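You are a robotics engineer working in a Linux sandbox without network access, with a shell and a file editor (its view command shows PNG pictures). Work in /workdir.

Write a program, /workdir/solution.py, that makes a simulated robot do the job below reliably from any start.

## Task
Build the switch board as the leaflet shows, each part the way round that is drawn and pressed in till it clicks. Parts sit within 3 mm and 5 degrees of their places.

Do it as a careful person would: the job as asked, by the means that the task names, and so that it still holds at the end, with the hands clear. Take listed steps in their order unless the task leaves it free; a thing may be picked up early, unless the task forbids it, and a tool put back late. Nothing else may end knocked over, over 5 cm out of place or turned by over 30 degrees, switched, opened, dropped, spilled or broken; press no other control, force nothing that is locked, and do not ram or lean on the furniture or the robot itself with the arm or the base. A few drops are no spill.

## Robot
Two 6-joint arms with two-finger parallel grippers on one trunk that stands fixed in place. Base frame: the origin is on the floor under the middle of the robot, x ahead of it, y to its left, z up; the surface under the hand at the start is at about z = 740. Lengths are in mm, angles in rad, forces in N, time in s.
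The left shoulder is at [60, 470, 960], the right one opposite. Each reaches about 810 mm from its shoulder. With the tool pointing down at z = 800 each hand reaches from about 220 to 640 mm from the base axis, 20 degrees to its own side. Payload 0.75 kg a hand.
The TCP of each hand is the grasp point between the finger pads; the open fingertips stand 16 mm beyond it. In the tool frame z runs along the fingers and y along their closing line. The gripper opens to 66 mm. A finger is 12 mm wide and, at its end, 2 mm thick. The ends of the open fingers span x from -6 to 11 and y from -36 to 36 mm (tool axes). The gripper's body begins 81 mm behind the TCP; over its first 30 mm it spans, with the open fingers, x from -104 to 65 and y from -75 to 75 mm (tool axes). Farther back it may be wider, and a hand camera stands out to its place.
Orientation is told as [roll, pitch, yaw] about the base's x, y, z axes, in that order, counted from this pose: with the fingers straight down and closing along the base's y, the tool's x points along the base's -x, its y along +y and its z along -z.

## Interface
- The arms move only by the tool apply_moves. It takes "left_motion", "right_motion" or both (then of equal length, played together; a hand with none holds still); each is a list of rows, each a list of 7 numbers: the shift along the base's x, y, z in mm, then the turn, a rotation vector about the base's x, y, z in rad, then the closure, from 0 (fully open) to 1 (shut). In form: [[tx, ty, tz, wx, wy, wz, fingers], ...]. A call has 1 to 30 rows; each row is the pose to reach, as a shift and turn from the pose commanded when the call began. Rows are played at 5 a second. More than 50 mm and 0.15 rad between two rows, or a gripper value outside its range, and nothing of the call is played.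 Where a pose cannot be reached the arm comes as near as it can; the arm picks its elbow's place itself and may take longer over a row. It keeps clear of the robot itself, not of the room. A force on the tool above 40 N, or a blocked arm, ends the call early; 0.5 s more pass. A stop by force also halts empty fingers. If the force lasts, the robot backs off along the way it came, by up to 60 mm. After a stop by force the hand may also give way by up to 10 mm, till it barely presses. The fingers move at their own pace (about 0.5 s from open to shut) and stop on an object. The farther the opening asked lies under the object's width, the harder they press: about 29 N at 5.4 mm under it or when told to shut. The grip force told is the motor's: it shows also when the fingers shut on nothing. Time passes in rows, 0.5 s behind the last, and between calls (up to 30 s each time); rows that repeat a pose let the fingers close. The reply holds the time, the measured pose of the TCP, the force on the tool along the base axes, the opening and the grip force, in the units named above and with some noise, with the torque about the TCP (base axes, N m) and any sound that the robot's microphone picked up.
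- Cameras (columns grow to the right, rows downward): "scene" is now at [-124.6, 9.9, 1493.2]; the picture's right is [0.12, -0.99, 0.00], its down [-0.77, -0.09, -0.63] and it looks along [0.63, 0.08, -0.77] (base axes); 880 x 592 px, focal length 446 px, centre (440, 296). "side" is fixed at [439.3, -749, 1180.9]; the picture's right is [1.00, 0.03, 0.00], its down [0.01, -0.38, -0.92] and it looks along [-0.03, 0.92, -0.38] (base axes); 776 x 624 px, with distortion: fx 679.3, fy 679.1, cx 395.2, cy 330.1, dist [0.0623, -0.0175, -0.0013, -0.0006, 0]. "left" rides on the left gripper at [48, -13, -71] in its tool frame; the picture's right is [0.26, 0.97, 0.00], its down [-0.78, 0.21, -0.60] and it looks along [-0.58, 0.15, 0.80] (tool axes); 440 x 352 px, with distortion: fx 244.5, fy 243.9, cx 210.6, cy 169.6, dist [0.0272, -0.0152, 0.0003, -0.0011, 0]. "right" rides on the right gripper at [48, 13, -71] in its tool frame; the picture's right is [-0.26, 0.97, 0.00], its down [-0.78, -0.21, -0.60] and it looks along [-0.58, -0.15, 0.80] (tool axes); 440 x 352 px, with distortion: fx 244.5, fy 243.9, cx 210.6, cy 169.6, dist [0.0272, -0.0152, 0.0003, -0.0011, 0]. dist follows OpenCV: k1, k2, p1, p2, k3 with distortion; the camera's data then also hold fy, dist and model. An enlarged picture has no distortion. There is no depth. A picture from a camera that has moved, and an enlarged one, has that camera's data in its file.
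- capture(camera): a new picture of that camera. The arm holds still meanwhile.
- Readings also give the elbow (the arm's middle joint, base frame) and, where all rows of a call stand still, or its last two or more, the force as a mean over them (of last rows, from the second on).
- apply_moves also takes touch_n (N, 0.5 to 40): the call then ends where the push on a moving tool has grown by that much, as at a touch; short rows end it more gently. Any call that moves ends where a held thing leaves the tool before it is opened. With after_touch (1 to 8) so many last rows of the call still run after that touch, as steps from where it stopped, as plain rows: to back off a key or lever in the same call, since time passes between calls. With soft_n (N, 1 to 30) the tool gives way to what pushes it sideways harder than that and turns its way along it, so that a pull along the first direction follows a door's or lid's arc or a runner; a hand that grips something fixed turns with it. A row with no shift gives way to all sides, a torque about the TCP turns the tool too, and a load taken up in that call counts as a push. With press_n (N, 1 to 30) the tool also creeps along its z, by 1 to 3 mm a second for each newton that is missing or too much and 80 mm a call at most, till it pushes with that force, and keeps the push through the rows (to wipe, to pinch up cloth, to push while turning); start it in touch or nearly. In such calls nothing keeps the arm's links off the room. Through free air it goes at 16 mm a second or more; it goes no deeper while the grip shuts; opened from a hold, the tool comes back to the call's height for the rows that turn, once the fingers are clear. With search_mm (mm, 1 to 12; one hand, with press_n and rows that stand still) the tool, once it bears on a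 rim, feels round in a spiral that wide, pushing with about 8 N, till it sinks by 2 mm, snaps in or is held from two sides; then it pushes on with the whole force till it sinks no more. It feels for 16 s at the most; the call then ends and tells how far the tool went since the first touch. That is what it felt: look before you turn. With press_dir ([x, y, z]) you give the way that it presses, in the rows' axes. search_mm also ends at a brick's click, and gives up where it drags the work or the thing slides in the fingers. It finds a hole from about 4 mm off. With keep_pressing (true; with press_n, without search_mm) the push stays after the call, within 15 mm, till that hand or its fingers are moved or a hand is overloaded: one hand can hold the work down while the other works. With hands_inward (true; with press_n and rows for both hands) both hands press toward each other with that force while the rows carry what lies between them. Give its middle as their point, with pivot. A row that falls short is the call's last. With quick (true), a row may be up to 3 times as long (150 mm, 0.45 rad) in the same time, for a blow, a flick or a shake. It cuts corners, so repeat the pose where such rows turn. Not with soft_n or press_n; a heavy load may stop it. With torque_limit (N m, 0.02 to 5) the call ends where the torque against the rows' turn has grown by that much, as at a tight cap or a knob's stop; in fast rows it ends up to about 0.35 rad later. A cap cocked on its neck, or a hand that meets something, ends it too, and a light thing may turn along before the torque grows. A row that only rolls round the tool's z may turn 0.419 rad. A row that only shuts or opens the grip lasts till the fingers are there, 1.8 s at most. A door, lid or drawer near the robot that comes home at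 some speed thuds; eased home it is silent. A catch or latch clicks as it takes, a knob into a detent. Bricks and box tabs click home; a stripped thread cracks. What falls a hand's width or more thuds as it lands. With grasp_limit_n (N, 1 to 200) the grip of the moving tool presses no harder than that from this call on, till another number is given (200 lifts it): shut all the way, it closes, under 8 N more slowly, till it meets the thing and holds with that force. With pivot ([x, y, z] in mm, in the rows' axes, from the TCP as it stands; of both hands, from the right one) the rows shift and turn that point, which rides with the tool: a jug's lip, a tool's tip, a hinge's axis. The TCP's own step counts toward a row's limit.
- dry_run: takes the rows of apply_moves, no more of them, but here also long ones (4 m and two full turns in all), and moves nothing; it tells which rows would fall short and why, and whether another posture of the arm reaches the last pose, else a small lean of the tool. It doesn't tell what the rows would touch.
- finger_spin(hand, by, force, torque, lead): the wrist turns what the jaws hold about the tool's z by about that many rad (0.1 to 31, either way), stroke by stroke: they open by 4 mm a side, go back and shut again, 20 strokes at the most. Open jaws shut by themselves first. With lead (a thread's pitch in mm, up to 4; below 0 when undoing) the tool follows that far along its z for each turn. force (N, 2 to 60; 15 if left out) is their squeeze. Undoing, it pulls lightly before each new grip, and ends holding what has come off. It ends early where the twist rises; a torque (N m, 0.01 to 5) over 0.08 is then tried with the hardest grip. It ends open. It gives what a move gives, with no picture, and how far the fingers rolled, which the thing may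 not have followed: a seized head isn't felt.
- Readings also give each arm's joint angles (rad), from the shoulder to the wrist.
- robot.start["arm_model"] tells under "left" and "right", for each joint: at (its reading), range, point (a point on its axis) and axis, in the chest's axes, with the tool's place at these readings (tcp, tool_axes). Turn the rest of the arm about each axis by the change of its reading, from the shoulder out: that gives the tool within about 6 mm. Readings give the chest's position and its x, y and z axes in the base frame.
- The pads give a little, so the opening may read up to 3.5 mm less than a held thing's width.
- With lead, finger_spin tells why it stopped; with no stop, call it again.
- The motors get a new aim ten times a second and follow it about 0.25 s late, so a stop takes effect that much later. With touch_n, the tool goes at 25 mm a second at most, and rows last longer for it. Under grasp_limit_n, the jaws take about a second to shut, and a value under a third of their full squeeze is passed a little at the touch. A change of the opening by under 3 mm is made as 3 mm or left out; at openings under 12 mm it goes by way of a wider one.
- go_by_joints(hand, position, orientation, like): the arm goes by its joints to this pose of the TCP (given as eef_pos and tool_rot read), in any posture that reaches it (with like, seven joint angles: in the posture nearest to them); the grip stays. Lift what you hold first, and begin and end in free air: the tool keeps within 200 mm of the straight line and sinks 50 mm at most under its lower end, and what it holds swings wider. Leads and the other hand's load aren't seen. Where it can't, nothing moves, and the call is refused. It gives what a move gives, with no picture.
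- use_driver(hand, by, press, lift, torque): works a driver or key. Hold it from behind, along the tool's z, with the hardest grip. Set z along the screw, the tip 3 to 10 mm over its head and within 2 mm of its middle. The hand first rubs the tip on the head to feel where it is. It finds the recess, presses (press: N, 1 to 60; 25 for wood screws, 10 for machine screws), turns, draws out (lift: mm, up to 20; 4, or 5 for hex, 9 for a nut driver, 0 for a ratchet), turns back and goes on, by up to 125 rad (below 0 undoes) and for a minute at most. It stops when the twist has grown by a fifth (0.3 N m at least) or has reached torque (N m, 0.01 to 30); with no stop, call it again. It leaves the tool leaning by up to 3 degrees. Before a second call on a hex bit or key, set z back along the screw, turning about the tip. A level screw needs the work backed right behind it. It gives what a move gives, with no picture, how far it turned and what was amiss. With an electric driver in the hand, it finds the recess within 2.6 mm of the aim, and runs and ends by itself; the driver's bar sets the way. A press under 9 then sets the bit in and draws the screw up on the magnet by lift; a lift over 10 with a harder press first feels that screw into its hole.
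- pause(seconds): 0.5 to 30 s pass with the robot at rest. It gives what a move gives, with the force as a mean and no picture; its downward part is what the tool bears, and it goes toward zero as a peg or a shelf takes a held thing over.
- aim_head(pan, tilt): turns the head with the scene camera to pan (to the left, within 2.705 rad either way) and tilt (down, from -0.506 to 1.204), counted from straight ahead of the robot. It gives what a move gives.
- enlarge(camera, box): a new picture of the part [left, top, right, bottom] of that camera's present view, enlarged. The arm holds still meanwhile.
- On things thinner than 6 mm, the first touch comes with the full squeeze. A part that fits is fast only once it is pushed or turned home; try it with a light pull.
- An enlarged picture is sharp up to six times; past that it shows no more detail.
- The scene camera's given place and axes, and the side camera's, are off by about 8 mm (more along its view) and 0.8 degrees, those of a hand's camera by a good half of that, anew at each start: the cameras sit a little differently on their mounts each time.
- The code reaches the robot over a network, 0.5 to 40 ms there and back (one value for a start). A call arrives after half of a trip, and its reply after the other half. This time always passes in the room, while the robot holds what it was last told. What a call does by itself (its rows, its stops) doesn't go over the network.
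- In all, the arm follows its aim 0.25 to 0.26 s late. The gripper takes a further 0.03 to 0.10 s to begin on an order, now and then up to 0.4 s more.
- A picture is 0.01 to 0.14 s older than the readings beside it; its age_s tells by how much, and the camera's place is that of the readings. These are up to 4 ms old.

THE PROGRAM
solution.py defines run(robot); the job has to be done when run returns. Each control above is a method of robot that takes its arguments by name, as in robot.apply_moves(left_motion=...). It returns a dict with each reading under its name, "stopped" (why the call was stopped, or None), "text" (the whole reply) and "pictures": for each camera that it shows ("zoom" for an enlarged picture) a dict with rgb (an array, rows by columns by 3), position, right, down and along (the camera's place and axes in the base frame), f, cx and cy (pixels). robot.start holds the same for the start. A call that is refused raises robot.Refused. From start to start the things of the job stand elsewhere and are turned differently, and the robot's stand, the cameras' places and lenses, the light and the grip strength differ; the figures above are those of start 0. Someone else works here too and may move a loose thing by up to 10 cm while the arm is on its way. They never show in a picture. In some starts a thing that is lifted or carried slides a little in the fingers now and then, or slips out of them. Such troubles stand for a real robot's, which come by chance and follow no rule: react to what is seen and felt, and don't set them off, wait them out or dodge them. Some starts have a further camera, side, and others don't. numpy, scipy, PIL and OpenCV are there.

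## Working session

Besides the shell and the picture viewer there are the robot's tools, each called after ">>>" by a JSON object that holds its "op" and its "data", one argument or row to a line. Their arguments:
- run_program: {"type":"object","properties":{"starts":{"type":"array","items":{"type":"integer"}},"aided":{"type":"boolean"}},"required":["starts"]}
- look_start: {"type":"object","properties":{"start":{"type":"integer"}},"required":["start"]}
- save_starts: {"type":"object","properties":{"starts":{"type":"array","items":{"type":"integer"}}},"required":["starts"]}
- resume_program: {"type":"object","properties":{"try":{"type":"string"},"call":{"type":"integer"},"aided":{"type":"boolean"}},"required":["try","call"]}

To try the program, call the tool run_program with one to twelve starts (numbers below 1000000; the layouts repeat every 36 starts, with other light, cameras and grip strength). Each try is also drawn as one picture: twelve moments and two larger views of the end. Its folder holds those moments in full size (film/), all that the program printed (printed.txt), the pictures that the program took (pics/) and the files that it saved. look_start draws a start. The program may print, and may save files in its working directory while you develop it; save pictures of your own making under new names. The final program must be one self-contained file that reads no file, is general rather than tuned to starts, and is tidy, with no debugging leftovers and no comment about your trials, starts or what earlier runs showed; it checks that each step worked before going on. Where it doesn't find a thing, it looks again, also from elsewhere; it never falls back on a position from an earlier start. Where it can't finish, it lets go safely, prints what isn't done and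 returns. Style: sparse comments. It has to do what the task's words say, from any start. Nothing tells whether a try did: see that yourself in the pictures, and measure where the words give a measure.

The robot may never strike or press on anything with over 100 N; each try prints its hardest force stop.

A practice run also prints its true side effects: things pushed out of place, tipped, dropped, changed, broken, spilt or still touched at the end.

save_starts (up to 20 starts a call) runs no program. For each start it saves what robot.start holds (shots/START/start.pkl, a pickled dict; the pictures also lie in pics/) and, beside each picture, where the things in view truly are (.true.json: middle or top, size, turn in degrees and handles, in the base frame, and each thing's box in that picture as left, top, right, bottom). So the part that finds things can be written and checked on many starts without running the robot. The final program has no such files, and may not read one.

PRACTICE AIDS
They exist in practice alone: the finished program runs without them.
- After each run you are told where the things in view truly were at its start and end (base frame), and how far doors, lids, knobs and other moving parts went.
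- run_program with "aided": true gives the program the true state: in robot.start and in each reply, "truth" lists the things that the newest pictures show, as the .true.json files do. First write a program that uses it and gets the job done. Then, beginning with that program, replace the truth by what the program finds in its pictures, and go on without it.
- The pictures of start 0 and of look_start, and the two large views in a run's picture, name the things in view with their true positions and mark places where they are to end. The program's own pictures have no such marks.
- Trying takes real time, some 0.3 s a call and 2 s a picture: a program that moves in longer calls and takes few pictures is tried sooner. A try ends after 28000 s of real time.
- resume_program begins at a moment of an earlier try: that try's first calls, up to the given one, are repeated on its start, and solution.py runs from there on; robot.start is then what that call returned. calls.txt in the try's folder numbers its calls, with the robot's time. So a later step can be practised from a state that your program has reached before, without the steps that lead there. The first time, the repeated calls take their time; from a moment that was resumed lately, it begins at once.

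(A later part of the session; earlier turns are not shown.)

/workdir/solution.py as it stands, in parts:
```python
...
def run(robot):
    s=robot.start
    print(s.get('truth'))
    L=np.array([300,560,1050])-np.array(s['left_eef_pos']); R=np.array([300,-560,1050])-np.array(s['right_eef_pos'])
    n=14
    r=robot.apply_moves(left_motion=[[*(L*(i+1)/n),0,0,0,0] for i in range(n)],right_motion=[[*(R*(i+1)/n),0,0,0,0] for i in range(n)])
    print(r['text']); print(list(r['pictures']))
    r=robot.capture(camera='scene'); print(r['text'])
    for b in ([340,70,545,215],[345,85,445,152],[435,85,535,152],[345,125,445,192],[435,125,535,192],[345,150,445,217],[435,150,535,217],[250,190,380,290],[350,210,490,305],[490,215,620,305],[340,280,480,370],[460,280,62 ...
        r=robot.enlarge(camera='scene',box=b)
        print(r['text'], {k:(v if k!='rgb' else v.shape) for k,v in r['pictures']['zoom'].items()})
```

```bash
cd /workdir; ls -R runs/004_start0; cat runs/004_start0/calls.txt | cut -c1-200; head -c 6000 runs/004_start0/printed.txt
```

```text
runs/004_start0:
calls.txt
film
film.png
pics
printed.txt
solution.py

runs/004_start0/film:
00_0s.png
01_0s.png
02_0s.png
03_3s.png
04_3s.png
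05_3s.png
06_3s.png
07_3s.png
08_3s.png
09_4s.png
10_4s.png
11_4s.png

runs/004_start0/pics:
000_left.json
000_left.png
000_right.json
000_right.png
000_scene.json
000_scene.png
000_side.json
000_side.png
002_scene.json
002_scene.png
003_zoom.json
003_zoom.png
004_zoom.json
004_zoom.png
005_zoom.json
005_zoom.png
006_zoom.json
006_zoom.png
007_zoom.json
007_zoom.png
008_zoom.json
008_zoom.png
009_zoom.json
009_zoom.png
010_zoom.json
010_zoom.png
011_zoom.json
011_zoom.png
012_zoom.json
012_zoom.png
013_zoom.json
013_zoom.png
014_zoom.json
014_zoom.png
015_zoom.json
015_zoom.png
1 3.4 s apply_moves
2 3.4 s capture
3 3.4 s enlarge
4 3.4 s enlarge
5 3.4 s enlarge
6 3.5 s enlarge
7 3.5 s enlarge
8 3.5 s enlarge
9 3.5 s enlarge
10 3.5 s enlarge
11 3.6 s enlarge
12 3.6 s enlarge
13 3.6 s enlarge
14 3.6 s enlarge
15 3.7 s enlarge
[{'name': 'neutral link', 'centre': [389.0, 20.0, 751.0], 'size': [50.0, 14.0, 22.0], 'yaw': -92.0, 'tilt': 0, 'foot_top_z': [740.0, 762.0]}, {'name': 'earth link', 'centre': [412.0, 95.0, 751.0], 'size': [50.0, 14.0, 22.0], 'yaw': -82.0, 'tilt': 0, 'foot_top_z': [740.0, 762.0]}, {'name': 'grid frame', 'centre': [589.0, 385.0, 758.0], 'size': [204.0, 166.0, 23.0], 'yaw': 176.0, 'tilt': 2, 'foot_top_z': [744.0, 772.0]}, {'name': 'three-pin outlet', 'centre': [436.0, 563.0, 754.0], 'size': [44.0, 44.0, 29.0], 'yaw': 136.0, 'tilt': 0, 'foot_top_z': [740.0, 769.0]}, {'name': 'three-pin outlet', 'centre': [349.0, -67.0, 754.0], 'size': [44.0, 44.0, 29.0], 'yaw': 42.0, 'tilt': 0, 'foot_top_z': [740.0, 769.0]}, {'name': 'fan regulator', 'centre': [351.0, 433.0, 759.0], 'size': [44.0, 44.0, 39.0], 'yaw': 107.0, 'tilt': 0, 'foot_top_z': [740.0, 779.0]}, {'name': 'light switch', 'centre': [507.0, 570.0, 756.0], 'size': [22.0, 44.0, 32.0], 'yaw': 126.0, 'tilt': 0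, 'foot_top_z': [740.0, 772.0]}, {'name': 'light switch', 'centre': [344.0, 191.0, 756.0], 'size': [22.0, 44.0, 32.0], 'yaw': 39.0, 'tilt': 0, 'foot_top_z': [740.0, 772.0]}, {'name': 'light switch', 'centre': [343.0, 4.0, 756.0], 'size': [22.0, 44.0, 32.0], 'yaw': -168.0, 'tilt': 0, 'foot_top_z': [740.0, 772.0]}, {'name': 'light switch', 'centre': [448.0, -13.0, 756.0], 'size': [22.0, 44.0, 32.0], 'yaw': -108.0, 'tilt': 0, 'foot_top_z': [740.0, 772.0]}, {'name': 'light switch', 'centre': [381.0, -232.0, 756.0], 'size': [22.0, 44.0, 32.0], 'yaw': 132.0, 'tilt': 0, 'foot_top_z': [740.0, 772.0]}, {'name': 'light switch', 'centre': [372.0, -182.0, 756.0], 'size': [22.0, 44.0, 32.0], 'yaw': -92.0, 'tilt': 0, 'foot_top_z': [740.0, 772.0]}, {'name': 'fuse base', 'centre': [363.0, 83.0, 754.0], 'size': [22.0, 44.0, 29.0], 'yaw': -177.0, 'tilt': 0, 'foot_top_z': [740.0, 769.0]}, {'name': 'neon indicator', 'centre': [420.0, 221.0, 754.0], 'size': [22.0, 44.0, 29.0], 'yaw': -11.0, 'tilt': 0, 'foot_top_z': [740.0, 769.0]}, {'name': 'bell push', 'centre': [454.0, -89.0, 756.0], 'size': [22.0, 44.0, 32.0], 'yaw': 132.0, 'tilt': 0, 'foot_top_z': [740.0, 772.0]}, {'name': 'aerial outlet', 'centre': [430.0, 427.0, 757.0], 'size': [22.0, 44.0, 34.0], 'yaw': -34.0, 'tilt': 0, 'foot_top_z': [740.0, 774.0]}]
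time_s: 3.4
left_eef_pos: [298.7, 556.5, 1054.3]
left_tool_rot: [-0.009, 0.005, -0.002]
left_contact_force: [-7.5, -4.4, -7.4]
left_torque: [0.09, -0.29, 0.04]
left_opening: 66.0
left_grip_force: 0.0
left_joint angles: [-0.354, -0.34, 0.0, 1.941, 0.007, 1.55, -0.356]
left_elbow: [18.9, 454.9, 1262.9]
right_eef_pos: [299.5, -556.7, 1053.8]
right_tool_rot: [0.01, 0.002, 0.002]
right_contact_force: [-9.4, 4.0, -7.5]
right_torque: [-0.12, -0.26, 0.02]
right_opening: 66.0
right_grip_force: 0.1
right_joint angles: [-0.354, -0.34, 0.0, 1.943, 0.01, 1.546, -0.358]
right_elbow: [19.1, -455.0, 1263.2]
left joints allow a turn about the tool's z of: [2.618, -3.316]
right joints allow a turn about the tool's z of: [3.316, -2.618]
chest position: [-0.0, -0.0, 960.0]
chest axes: [[1.0, 0.0, 0.0], [0.0, 1.0, 0.0], [0.0, 0.0, 1.0]]
head pan, tilt: [0.12, 0.885]
[]
taken
4.08 times; it has an f, cx and cy of its own {'position': array([-124.6,   10. , 1493.2]), 'right': array([ 0.1205, -0.9927,  0.    ]), 'down': array([-0.7677, -0.0932, -0.634 ]), 'along': array([ 0.6294,  0.0764, -0.7733]), 'f': 1819.5, 'cx': 429.8, 'cy': 922.7, 'age_s': 0.028, 'rgb': (592, 880, 3)}
8.80 times; it has an f, cx and cy of its own {'position': array([-124.6,   10. , 1493.2]), 'right': array([ 0.1205, -0.9927,  0.    ]), 'down': array([-0.7677, -0.0932, -0.634 ]), 'along': array([ 0.6294,  0.0764, -0.7733]), 'f': 3921.9, 'cx': 836.0, 'cy': 1858.0, 'age_s': 0.025, 'rgb': (592, 880, 3)}
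8.80 times; it has an f, cx and cy of its own {'position': array([-124.6,   10. , 1493.2]), 'right': array([ 0.1205, -0.9927,  0.    ]), 'down': array([-0.7677, -0.0932, -0.634 ]), 'along': array([ 0.6294,  0.0764, -0.7733]), 'f': 3921.9, 'cx': 44.0, 'cy': 1858.0, 'age_s': 0.022, 'rgb': (592, 880, 3)}
8.80 times; it has an f, cx and cy of its own {'position': array([-124.6,   10. , 1493.2]), 'right': array([ 0.1205, -0.9927,  0.    ]), 'down': array([-0.7677, -0.0932, -0.634 ]), 'along': array([ 0.6294,  0.0764, -0.7733]), 'f': 3921.9, 'cx': 836.0, 'cy': 1506.0, 'age_s': 0.042, 'rgb': (592, 880, 3)}
8.80 times; it has an f, cx and cy of its own {'position': array([-124.6,   10. , 1493.2]), 'right': array([ 0.1205, -0.9927,  0.    ]), 'down': array([-0.7677, -0.0932, -0.634 ]), 'along': array([ 0.6294,  0.0764, -0.7733]), 'f': 3921.9, 'cx': 44.0, 'cy': 1506.0, 'age_s': 0.039, 'rgb': (592, 880, 3)}
8.80 times; it has an f, cx and cy of its own {'position': array([-124.6,   10. , 1493.2]), 'right': array([ 0.1205, -0.9927,  0.    ]), 'down': array([-0.7677, -0.0932, -0.634 ]), 'along': array([ 0.6294,  0.0764, -0.7733]), 'f': 3921.9, 'cx': 836.0, 'cy': 1286.0, 'age_s': 0.026, 'rgb': (592, 880, 3)}
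8.80 times; it has an f, cx and cy of its own {'position': array([-124.6,   10. , 1493.2]), 'right': array([ 0.1205, -0.9927,  0.    ]), 'down': array([-0.7677, -0.0932, -0.634 ]), 'along': array([ 0.6294,  0.0764, -0.7733]), 'f': 3921.9, 'cx': 44.0, 'cy': 1286.0, 'age_s': 0.036, 'rgb': (592, 880, 3)}
5.92 times; it has an f, cx and cy of its own {'position': array([-124.6,   10. , 1493.2]), 'right': array([ 0.1205, -0.9927,  0.    ]), 'down': array([-0.7677, -0.0932, -0.634 ]), 'along': array([ 0.6294,  0.0764, -0.7733]), 'f': 2638.3, 'cx': 1180.0, 'cy': 627.5, 'age_s': 0.032, 'rgb': (592, 880, 3)}
6.23 times; it has an f, cx and cy of its own {'position': array([-124.6,   10. , 1493.2]), 'right': array([ 0.1205, -0.9927,  0.    ]), 'down': array([-0.7677, -0.0932, -0.634 ]), 'along': array([ 0.6294,  0.0764, -0.7733]), 'f': 2777.2, 'cx': 564.6, 'cy': 535.9, 'age_s': 0.019, 'rgb': (592, 880, 3)}
6.58 times; it has an f, cx and cy of its own {'position': array([-124.6,   10. , 1493.2]), 'right': array([ 0.1205, -0.9927,  
```

View /workdir/runs/004_start0/pics/002_scene.png

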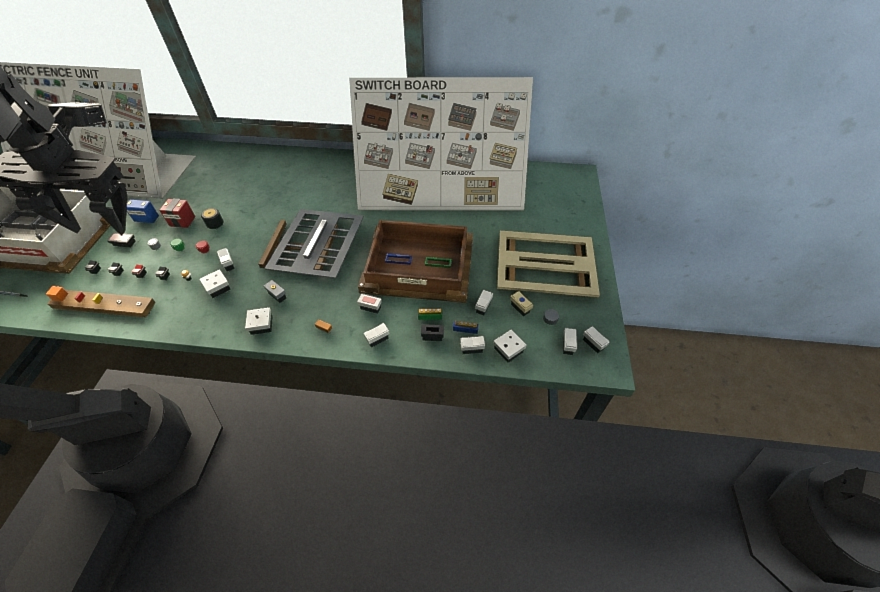

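View /workdir/runs/004_start0/pics/003_zoom.png

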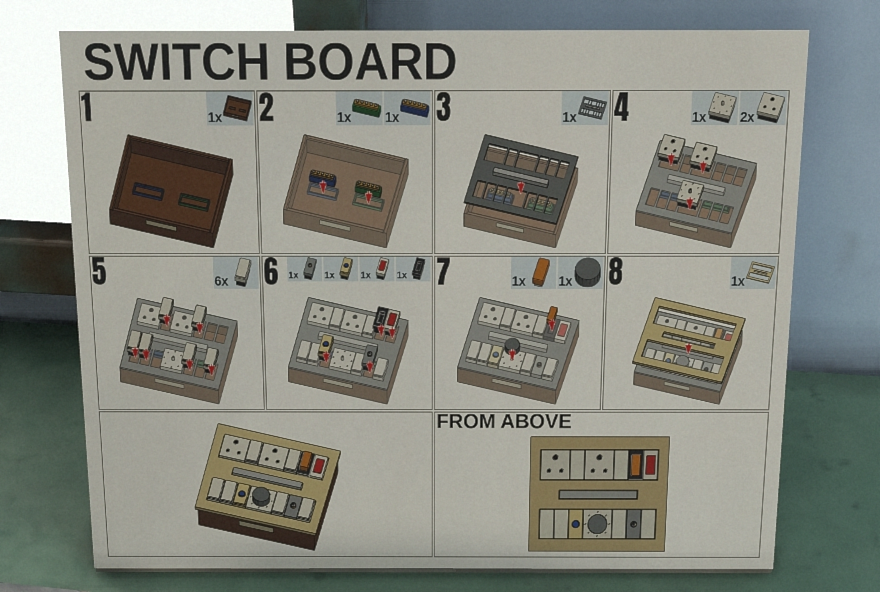

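View /workdir/runs/004_start0/pics/004_zoom.png

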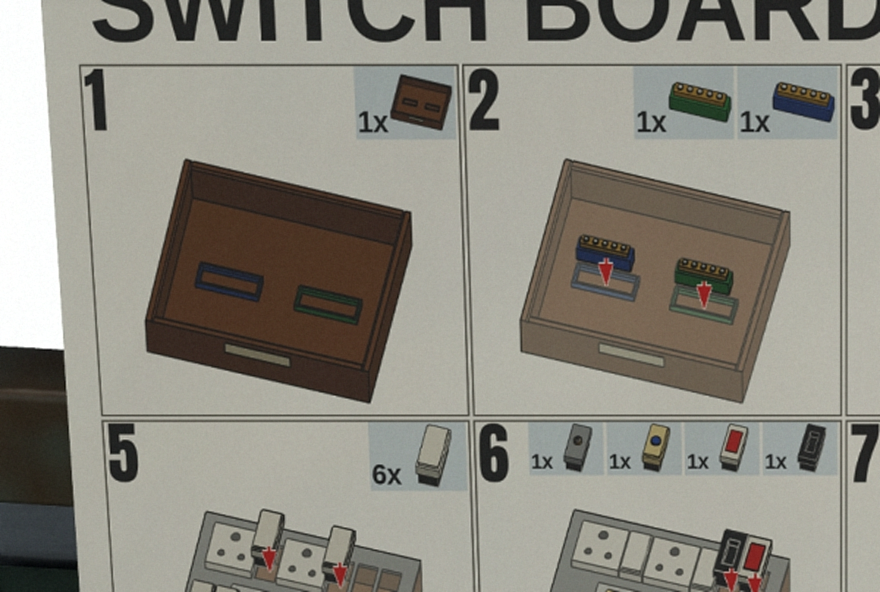

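View /workdir/runs/004_start0/pics/005_zoom.png

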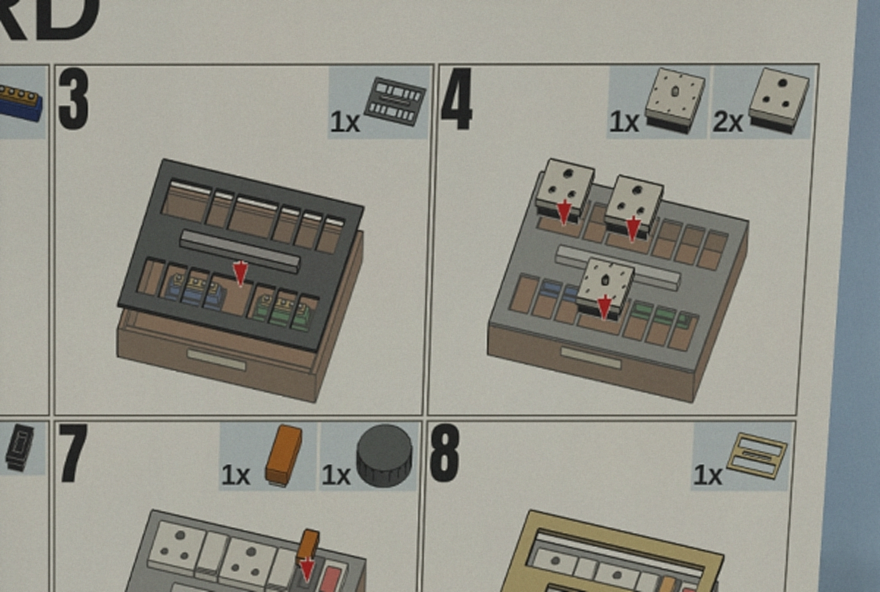

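View /workdir/runs/004_start0/pics/006_zoom.png

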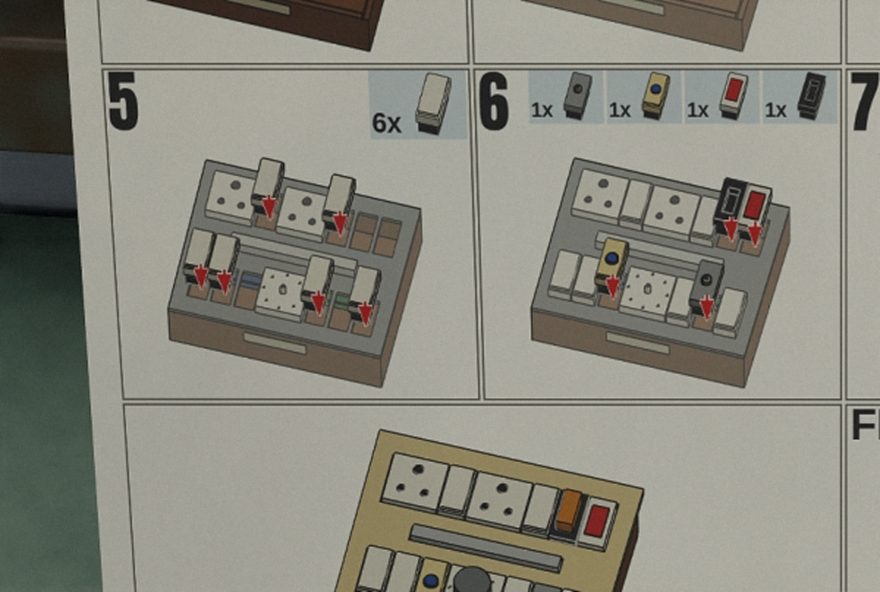

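View /workdir/runs/004_start0/pics/007_zoom.png

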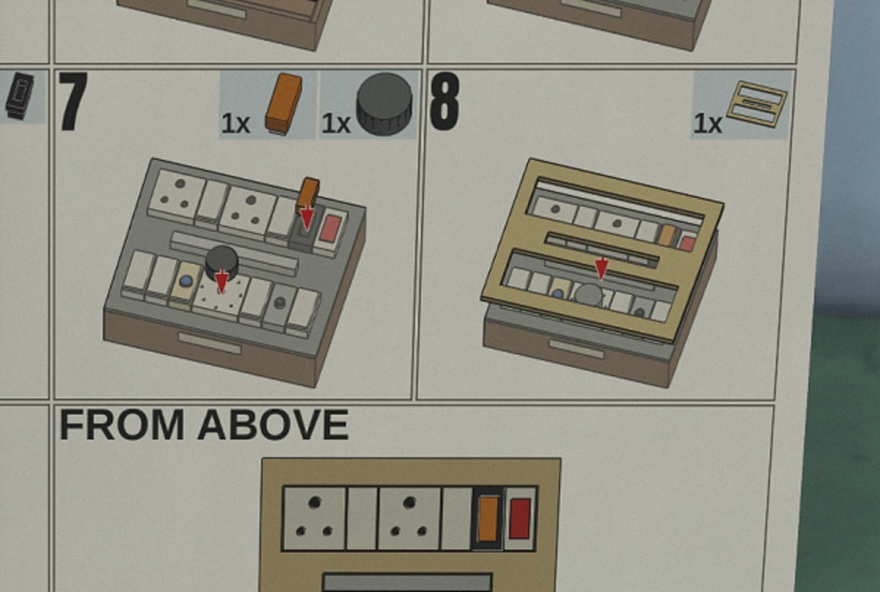

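View /workdir/runs/004_start0/pics/009_zoom.png

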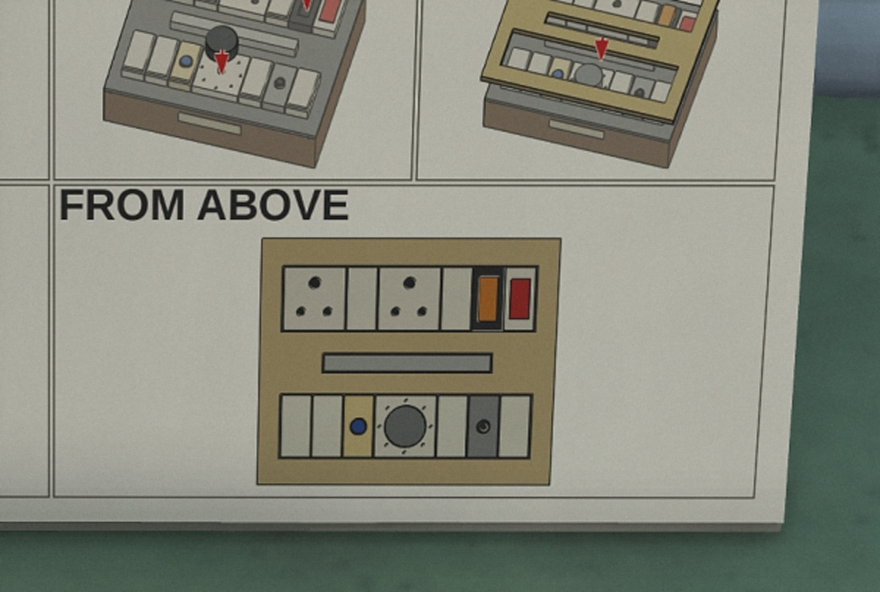

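View /workdir/runs/004_start0/pics/010_zoom.png

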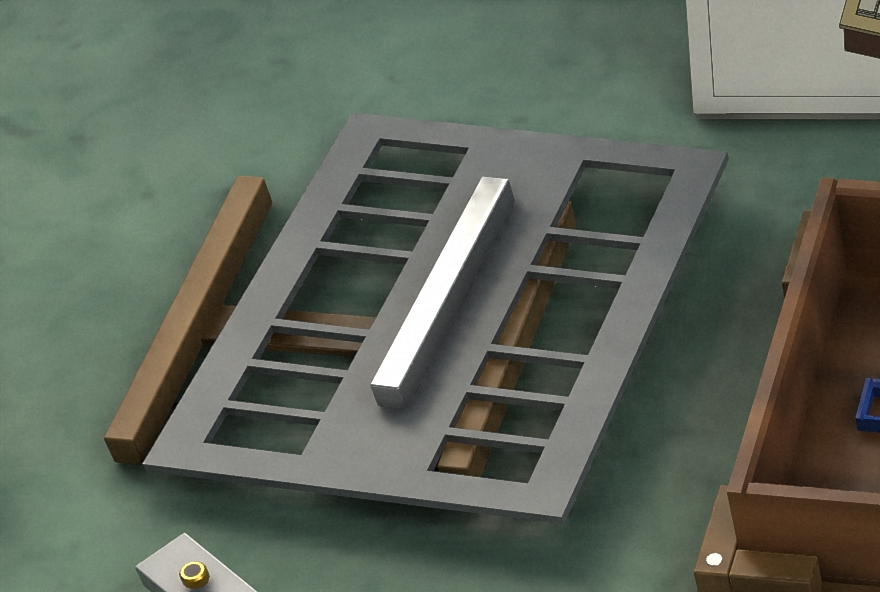

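View /workdir/runs/004_start0/pics/011_zoom.png

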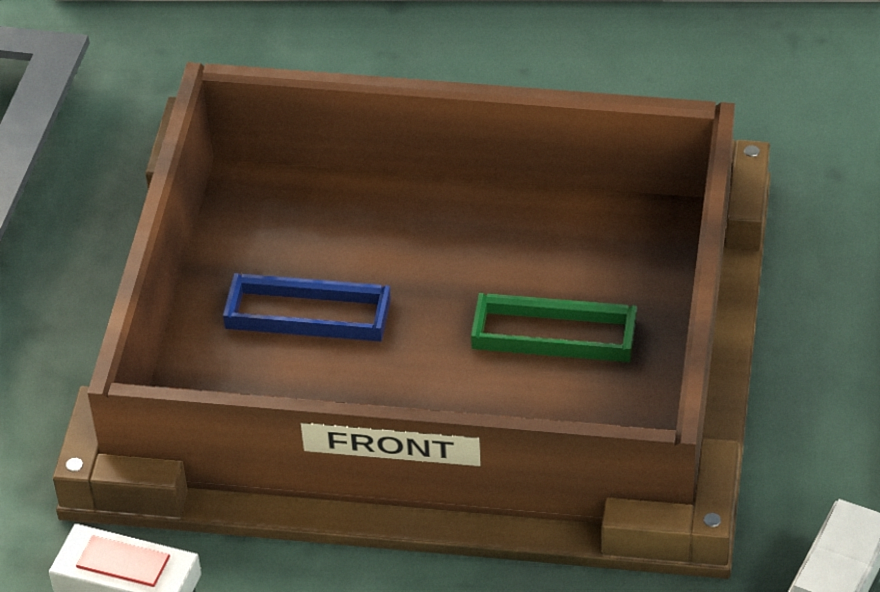

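View /workdir/runs/004_start0/pics/012_zoom.png

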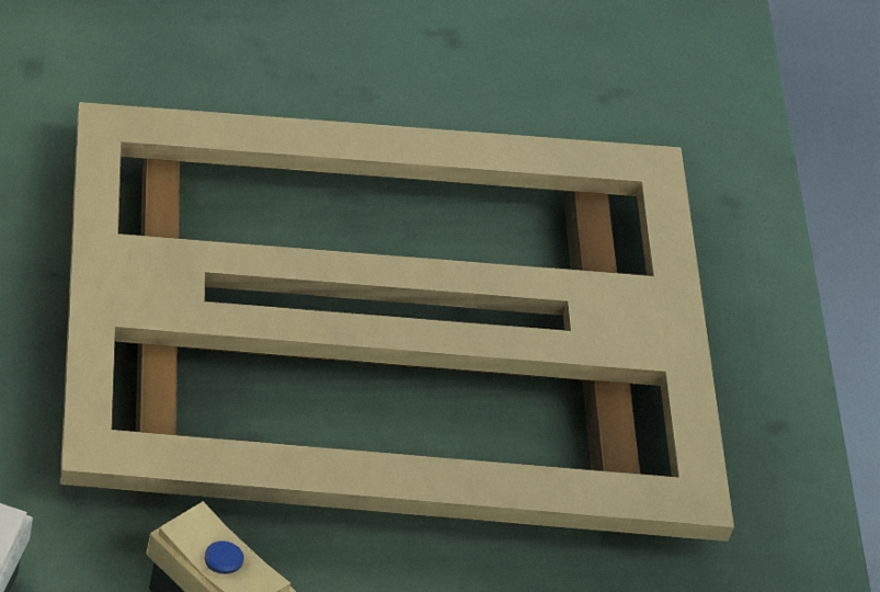

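View /workdir/runs/004_start0/pics/013_zoom.png

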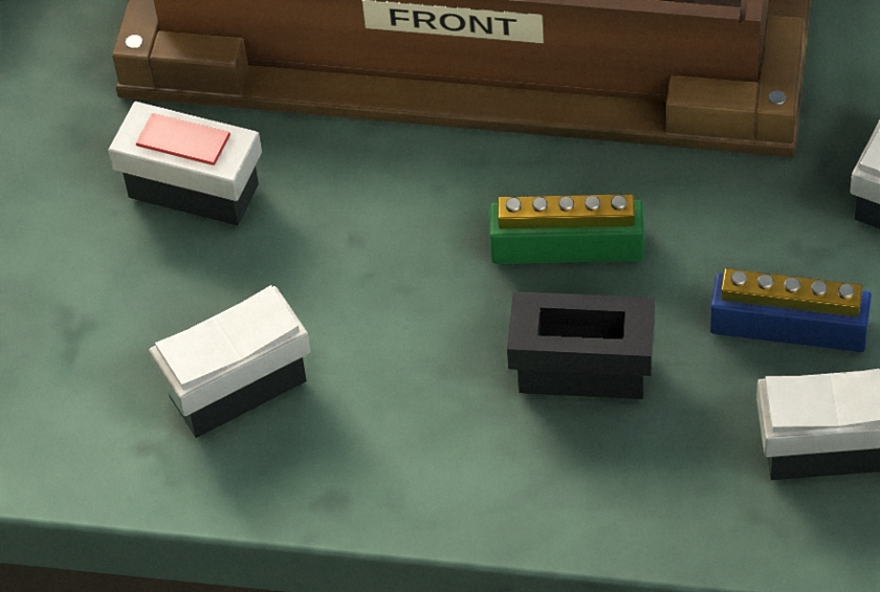

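View /workdir/runs/004_start0/pics/014_zoom.png

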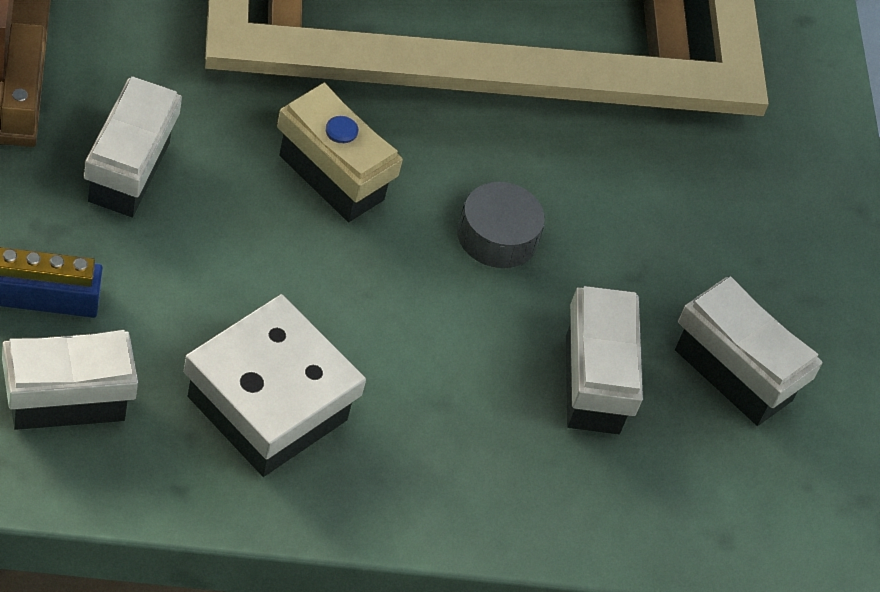

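View /workdir/runs/004_start0/pics/015_zoom.png

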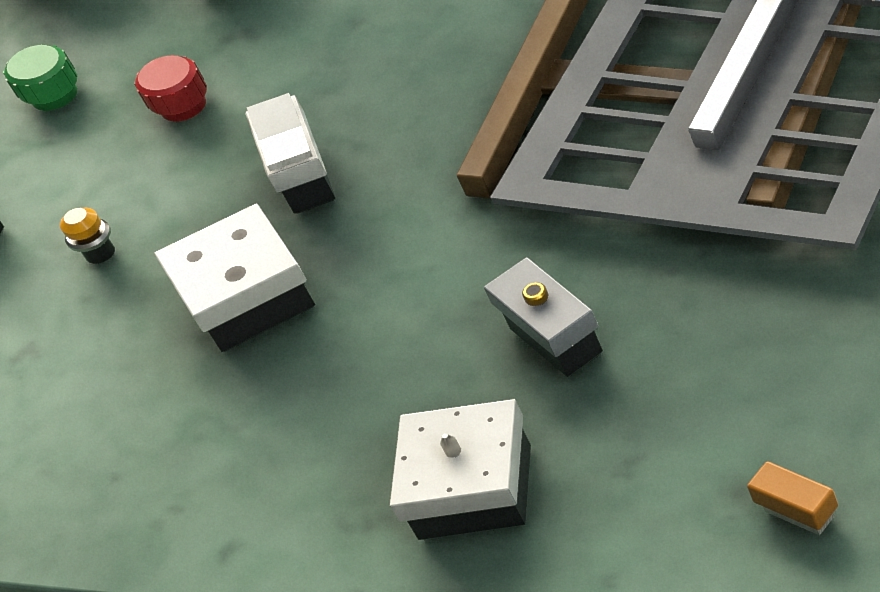

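```bash
cd /workdir; mkdir -p tmp; python3 - <<'E'
import pickle,numpy as np,cv2
def ortho(p,z=750,s=0.45):
    xs=np.arange(900,200,-1/s); ys=np.arange(800,-750,-1/s)
    X,Y=np.meshgrid(xs,ys,indexing='ij')
    P=np.stack([X,Y,np.full_like(X,z)],-1)-p['position']
    w=P@p['along']; u=p['cx']+p['f']*(P@p['right'])/w; v=p['cy']+p['f']*(P@p['down'])/w
    return cv2.remap(p['rgb'],u.astype('f4'),v.astype('f4'),cv2.INTER_LINEAR)
for k in range(2):
    ims=[]
    for s in range(k*18,k*18+18):
        d=pickle.load(open(f'shots/{s}/start.pkl','rb'))
        im=ortho(d['pictures']['scene']).copy(); cv2.putText(im,str(s),(5,25),0,0.8,(255,255,0),2); ims.append(im)
        print(s,d['pictures']['scene']['position'],d['head pan, tilt'],d['left_eef_pos'],d['right_eef_pos'],d['chest position'],d['pictures']['scene']['rgb'].shape)
    cv2.imwrite(f'tmp/m{k}.png',np.vstack([np.hstack(ims[i:i+3]) for i in range(0,18,3)])[...,::-1])
E
```

```text
0 [-124.6    9.9 1493.2] [0.12, 0.885] [323.3, 145.5, 1011.9] [333.9, -117.0, 1003.4] [-0.0, -0.0, 960.0] (592, 880, 3)
1 [-130.4   28.3 1491.4] [0.354, 0.904] [326.3, 262.3, 1064.1] [349.6, -55.5, 1006.6] [-0.0, -0.0, 960.0] (592, 880, 3)
2 [-133.4   -4.1 1482.2] [-0.058, 1.023] [346.8, 71.7, 965.1] [349.8, -326.6, 1015.1] [-0.1, -0.1, 960.0] (592, 880, 3)
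3 [-1.2260e+02  8.0000e-01  1.4951e+03] [0.01, 0.86] [343.0, 89.7, 1028.9] [357.2, -216.8, 1046.2] [-0.0, 0.2, 959.9] (592, 880, 3)
4 [-122.4  -12.5 1496.8] [-0.145, 0.841] [347.2, 67.5, 986.2] [371.7, -379.1, 1096.6] [0.0, -0.1, 960.1] (592, 880, 3)
5 [-132.3   12.4 1484.4] [0.166, 0.995] [328.4, 132.0, 1024.7] [353.3, -223.5, 1001.1] [0.0, -0.2, 960.0] (592, 880, 3)
6 [-134.1    1.8 1481.6] [0.024, 1.031] [390.8, 149.6, 965.8] [376.5, -181.8, 1005.8] [-0.0, -0.0, 959.9] (592, 880, 3)
7 [-125.1  -30.5 1499.5] [-0.356, 0.81] [353.9, -7.6, 964.4] [332.4, -410.3, 1076.9] [0.1, -0.0, 960.0] (592, 880, 3)
8 [-125.7   38.4 1503.6] [0.442, 0.763] [357.5, 264.5, 1094.2] [353.8, 3.4, 963.1] [-0.1, -0.1, 960.0] (592, 880, 3)
9 [-125.6   21.1 1494.5] [0.255, 0.867] [328.7, 132.4, 1018.3] [327.4, -134.5, 1058.8] [0.1, 0.2, 960.0] (592, 880, 3)
10 [-122.2   16.9 1498. ] [0.197, 0.826] [351.8, 39.6, 999.2] [427.0, -384.1, 1017.9] [-0.0, -0.2, 960.0] (592, 880, 3)
11 [-131.7   18.5 1486.4] [0.241, 0.969] [326.9, 136.9, 1037.0] [318.9, -153.0, 1028.1] [-0.1, -0.1, 960.0] (592, 880, 3)
12 [-129.1   10.3 1487.6] [0.131, 0.953] [341.1, 95.9, 1026.6] [434.1, -304.8, 991.1] [0.3, -0.2, 960.1] (592, 880, 3)
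13 [-121.8   -5.4 1496.4] [-0.063, 0.845] [344.7, 81.5, 1003.4] [408.4, -259.0, 1032.8] [-0.1, -0.0, 960.0] (592, 880, 3)
14 [-116.    -2.2 1505.6] [-0.024, 0.742] [334.1, 118.8, 1042.9] [275.6, -89.8, 1072.7] [0.0, -0.0, 960.0] (592, 880, 3)
15 [-133.9    8.  1482.1] [0.11, 1.026] [316.5, 367.9, 1044.0] [288.7, 14.7, 964.0] [-0.0, -0.0, 960.0] (592, 880, 3)
16 [-119.8   11.1 1500.2] [0.126, 0.801] [362.8, 207.9, 1026.7] [340.5, -97.2, 1014.2] [0.0, 0.1, 960.0] (592, 880, 3)
17 [-132.5   19.9 1485.9] [0.26, 0.974] [270.4, 105.6, 1069.5] [329.2, -129.9, 1038.8] [0.0, 0.0, 960.1] (592, 880, 3)
18 [-119.1   24.4 1506. ] [0.271, 0.738] [406.8, 345.4, 995.6] [346.8, -69.4, 965.6] [0.0, 0.1, 960.0] (592, 880, 3)
19 [-136.8   22.9 1482.4] [0.316, 1.021] [346.5, 235.2, 1046.0] [347.1, -66.4, 989.3] [0.2, -0.0, 960.1] (592, 880, 3)
20 [-1.2680e+02 -1.0000e+00  1.4895e+03] [-0.012, 0.929] [282.2, 68.9, 1084.2] [414.6, -246.4, 987.4] [0.1, -0.0, 959.8] (592, 880, 3)
21 [-120.4   15.9 1500.5] [0.183, 0.798] [286.7, 43.9, 1038.8] [346.8, -233.5, 1002.4] [0.1, 0.1, 960.1] (592, 880, 3)
22 [-130.7   -2.2 1485. ] [-0.03, 0.986] [346.6, 72.8, 965.3] [399.4, -315.7, 1082.2] [0.2, 0.1, 960.0] (592, 880, 3)
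23 [-138.2   24.2 1481.6] [0.339, 1.031] [341.8, 242.1, 1077.2] [353.7, -2.7, 964.3] [0.1, 0.1, 959.8] (592, 880, 3)
24 [-126.5   36.  1493.1] [0.421, 0.845] [316.1, 160.1, 1095.8] [327.1, -133.4, 986.8] [0.0, 0.1, 959.9] (592, 880, 3)
25 [-128.9   10.8 1487.8] [0.138, 0.949] [338.3, 103.4, 992.1] [324.6, -140.7, 1007.7] [-0.0, -0.2, 960.0] (592, 880, 3)
26 [-132.9   22.3 1486.2] [0.295, 0.97] [342.4, 240.7, 1070.6] [352.3, -25.7, 964.1] [0.0, 0.0, 959.8] (592, 880, 3)
27 [-136.5   15.1 1480.7] [0.211, 1.044] [339.4, 101.3, 1041.1] [378.6, -258.6, 1004.4] [0.0, 0.0, 960.0] (592, 880, 3)
28 [-128.9   -9.1 1487.6] [-0.115, 0.951] [399.2, 124.0, 965.5] [319.6, -153.1, 1041.0] [-0.2, 0.0, 960.1] (592, 880, 3)
29 [-115.   -11.  1508.8] [-0.119, 0.705] [336.0, 112.1, 1037.5] [376.1, -182.6, 1001.9] [0.0, 0.1, 960.0] (592, 880, 3)
30 [-116.4   22.8 1510.3] [0.248, 0.691] [369.4, 196.2, 999.3] [341.5, -94.1, 1040.1] [-0.0, -0.0, 959.9] (592, 880, 3)
31 [-125.4    1.5 1491.4] [0.017, 0.906] [318.7, 154.4, 1031.0] [263.4, -122.1, 1073.8] [0.1, 0.1, 960.1] (592, 880, 3)
32 [-133.    6. 1483.] [0.08, 1.014] [339.7, 101.9, 994.0] [377.6, -276.0, 1018.6] [0.1, -0.0, 960.1] (592, 880, 3)
33 [-123.7   17.5 1496.1] [0.208, 0.848] [364.3, 206.4, 1023.9] [279.1, -79.6, 1061.7] [0.1, -0.1, 960.0] (592, 880, 3)
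34 [-137.    14.6 1480.2] [0.206, 1.052] [342.3, 90.1, 1035.1] [364.8, -205.4, 1051.0] [0.0, 0.1, 960.1] (592, 880, 3)
35 [-119.9   17.7 1501.9] [0.201, 0.782] [275.9, 91.0, 1078.6] [324.1, -142.6, 1038.5] [0.1, 0.1, 960.0] (592, 880, 3)
```

View /workdir/tmp/m0.png

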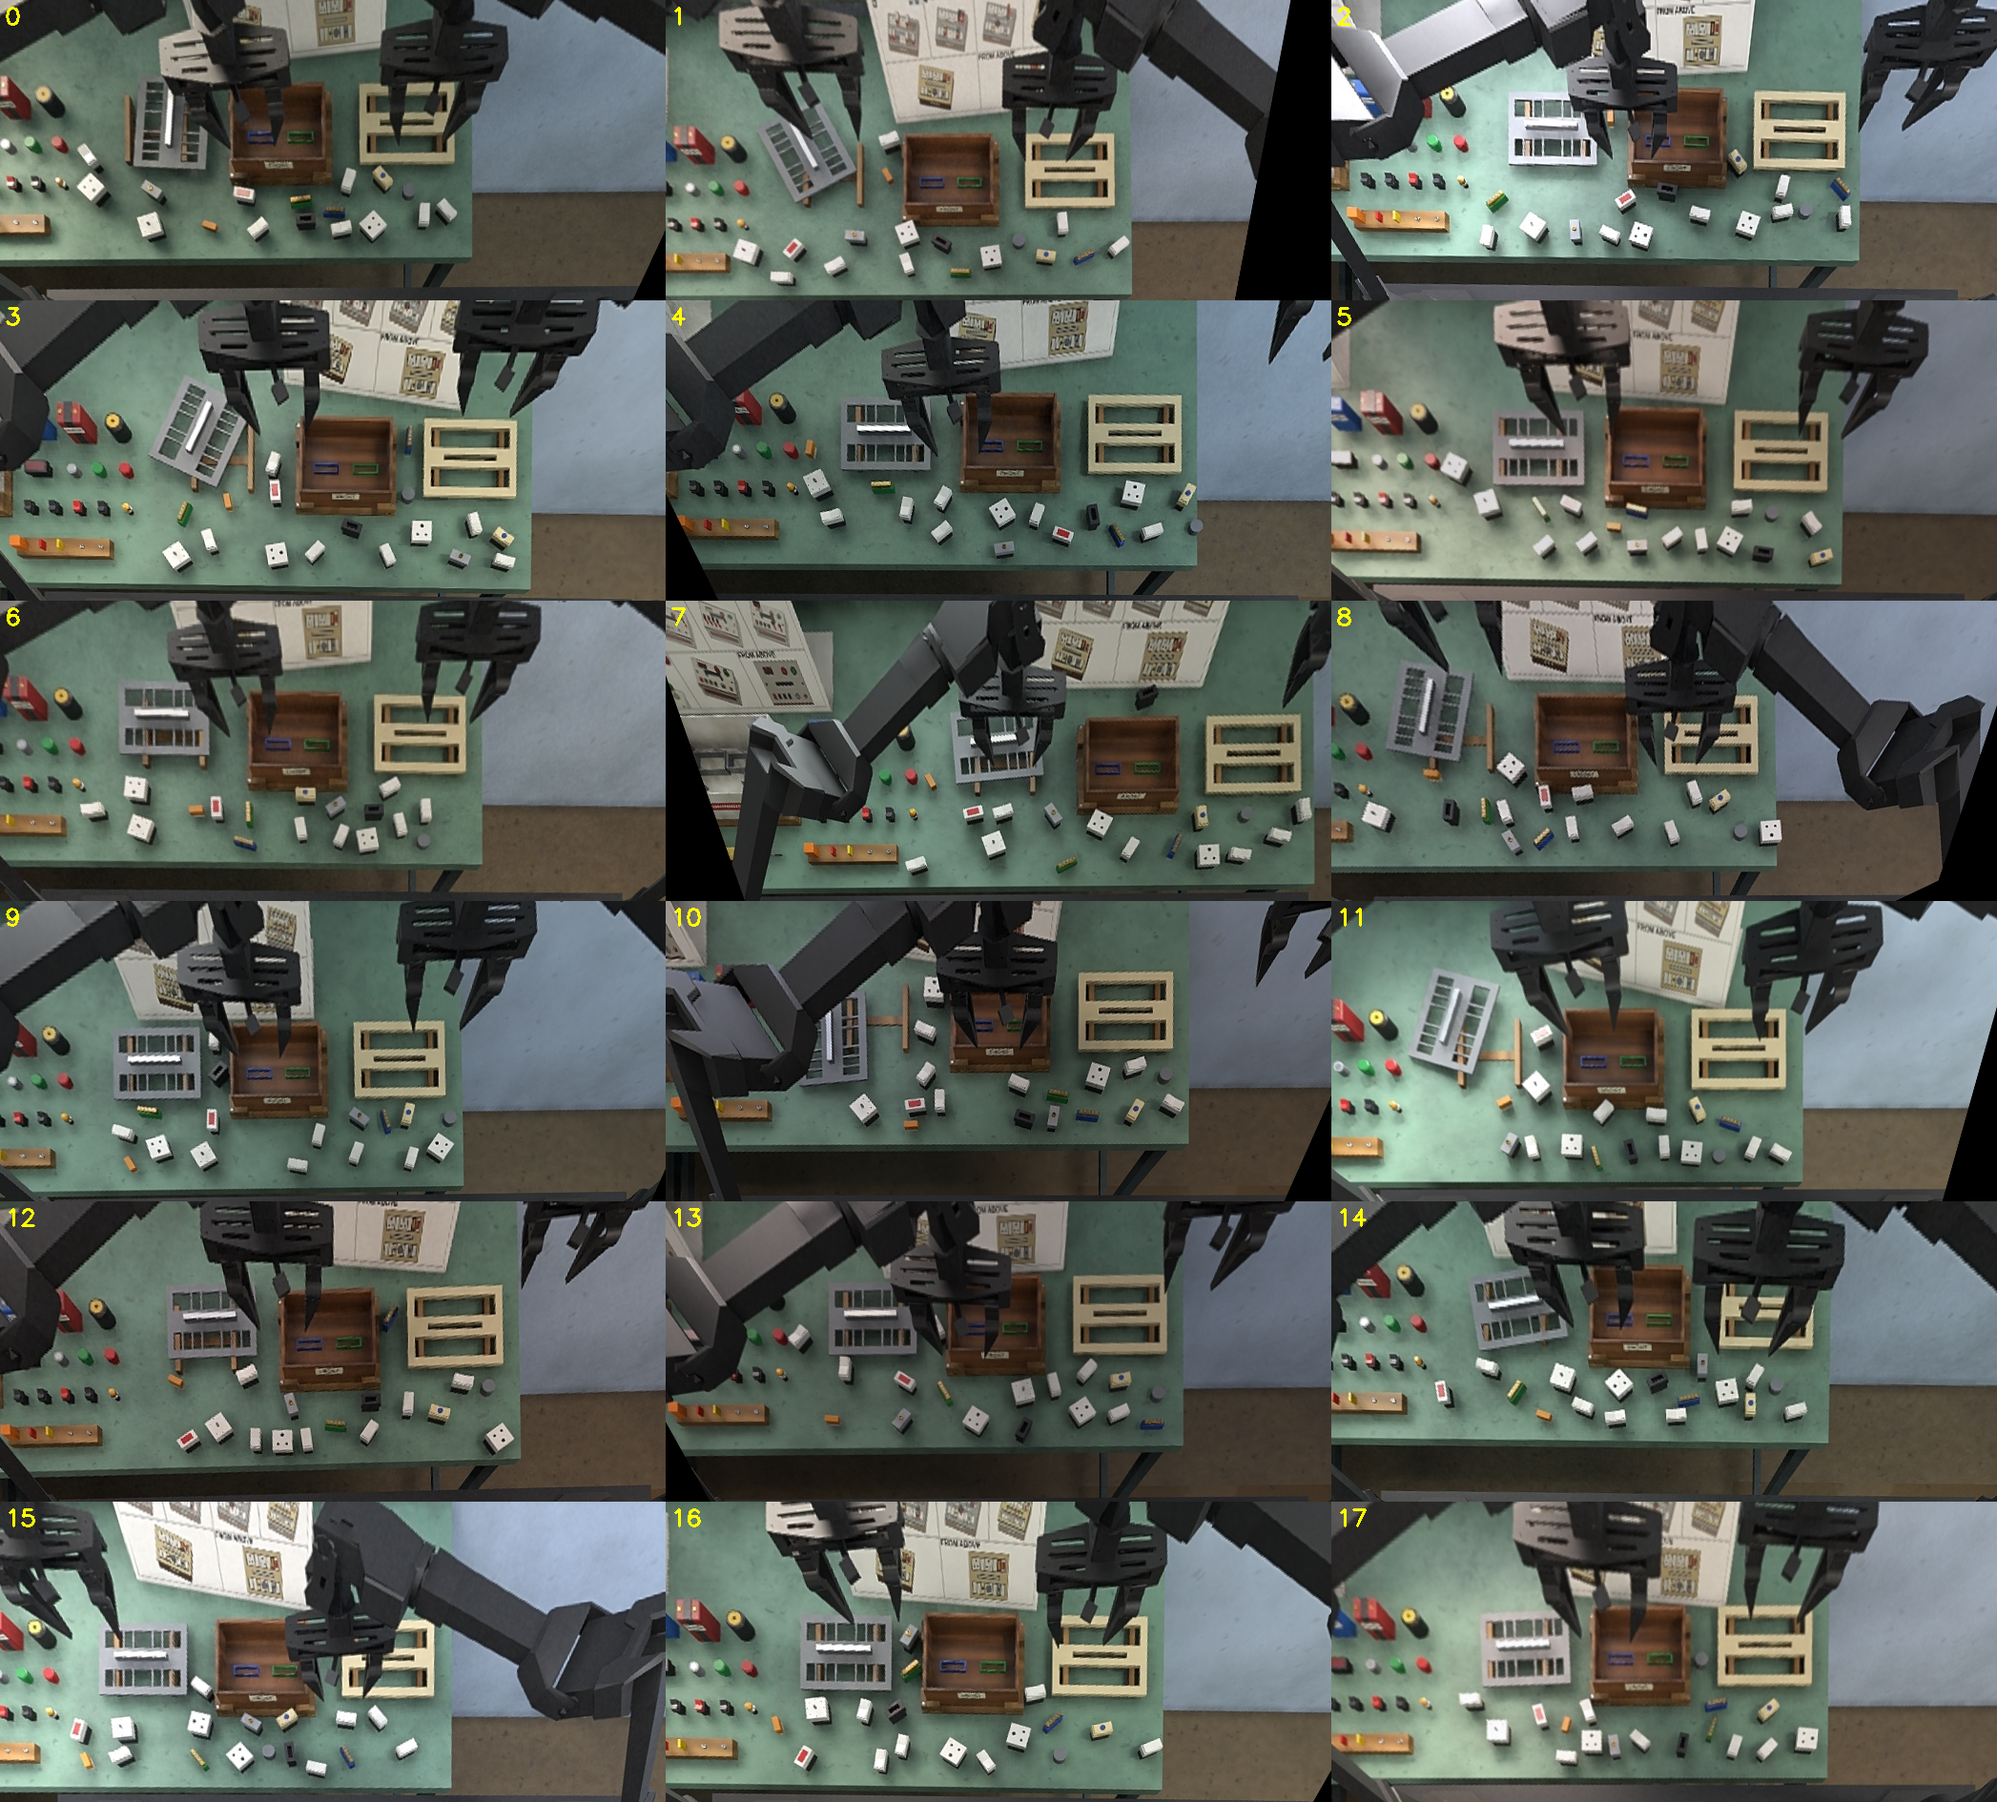

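```bash
cd /workdir; cat > solution.py <<'E'
import numpy as np, pickle
def proj(p,P):
    d=np.array(P,float)-p['position']; w=d@p['along']
    return np.array([p['cx']+p['f']*(d@p['right'])/w,p['cy']+p['f']*(d@p['down'])/w]),w
def run(robot):
    s=robot.start
    L=np.array([280,600,1050])-np.array(s['left_eef_pos']); R=np.array([280,-600,1050])-np.array(s['right_eef_pos'])
    n=14
    r=robot.apply_moves(left_motion=[[*(L*(i+1)/n),0,0,0,0] for i in range(n)],right_motion=[[*(R*(i+1)/n),0,0,0,0] for i in range(n)])
    robot.aim_head(pan=0.0,tilt=0.9)
    p=robot.capture(camera='scene')['pictures']['scene']
    for x,z,ys in ((380,750,(-510,-170,170,510)),(590,760,(-510,-170,170,510)),(800,850,(-120,180))):
        for y in ys:
            c,w=proj(p,[x,y,z]); hw=p['f']*(230 if x<700 else 300)/w; hh=hw*592/880
            r=robot.enlarge(camera='scene',box=[max(0,c[0]-hw),c[1]-hh,min(880,c[0]+hw),c[1]+hh])
E
```

```text
(no output)
```

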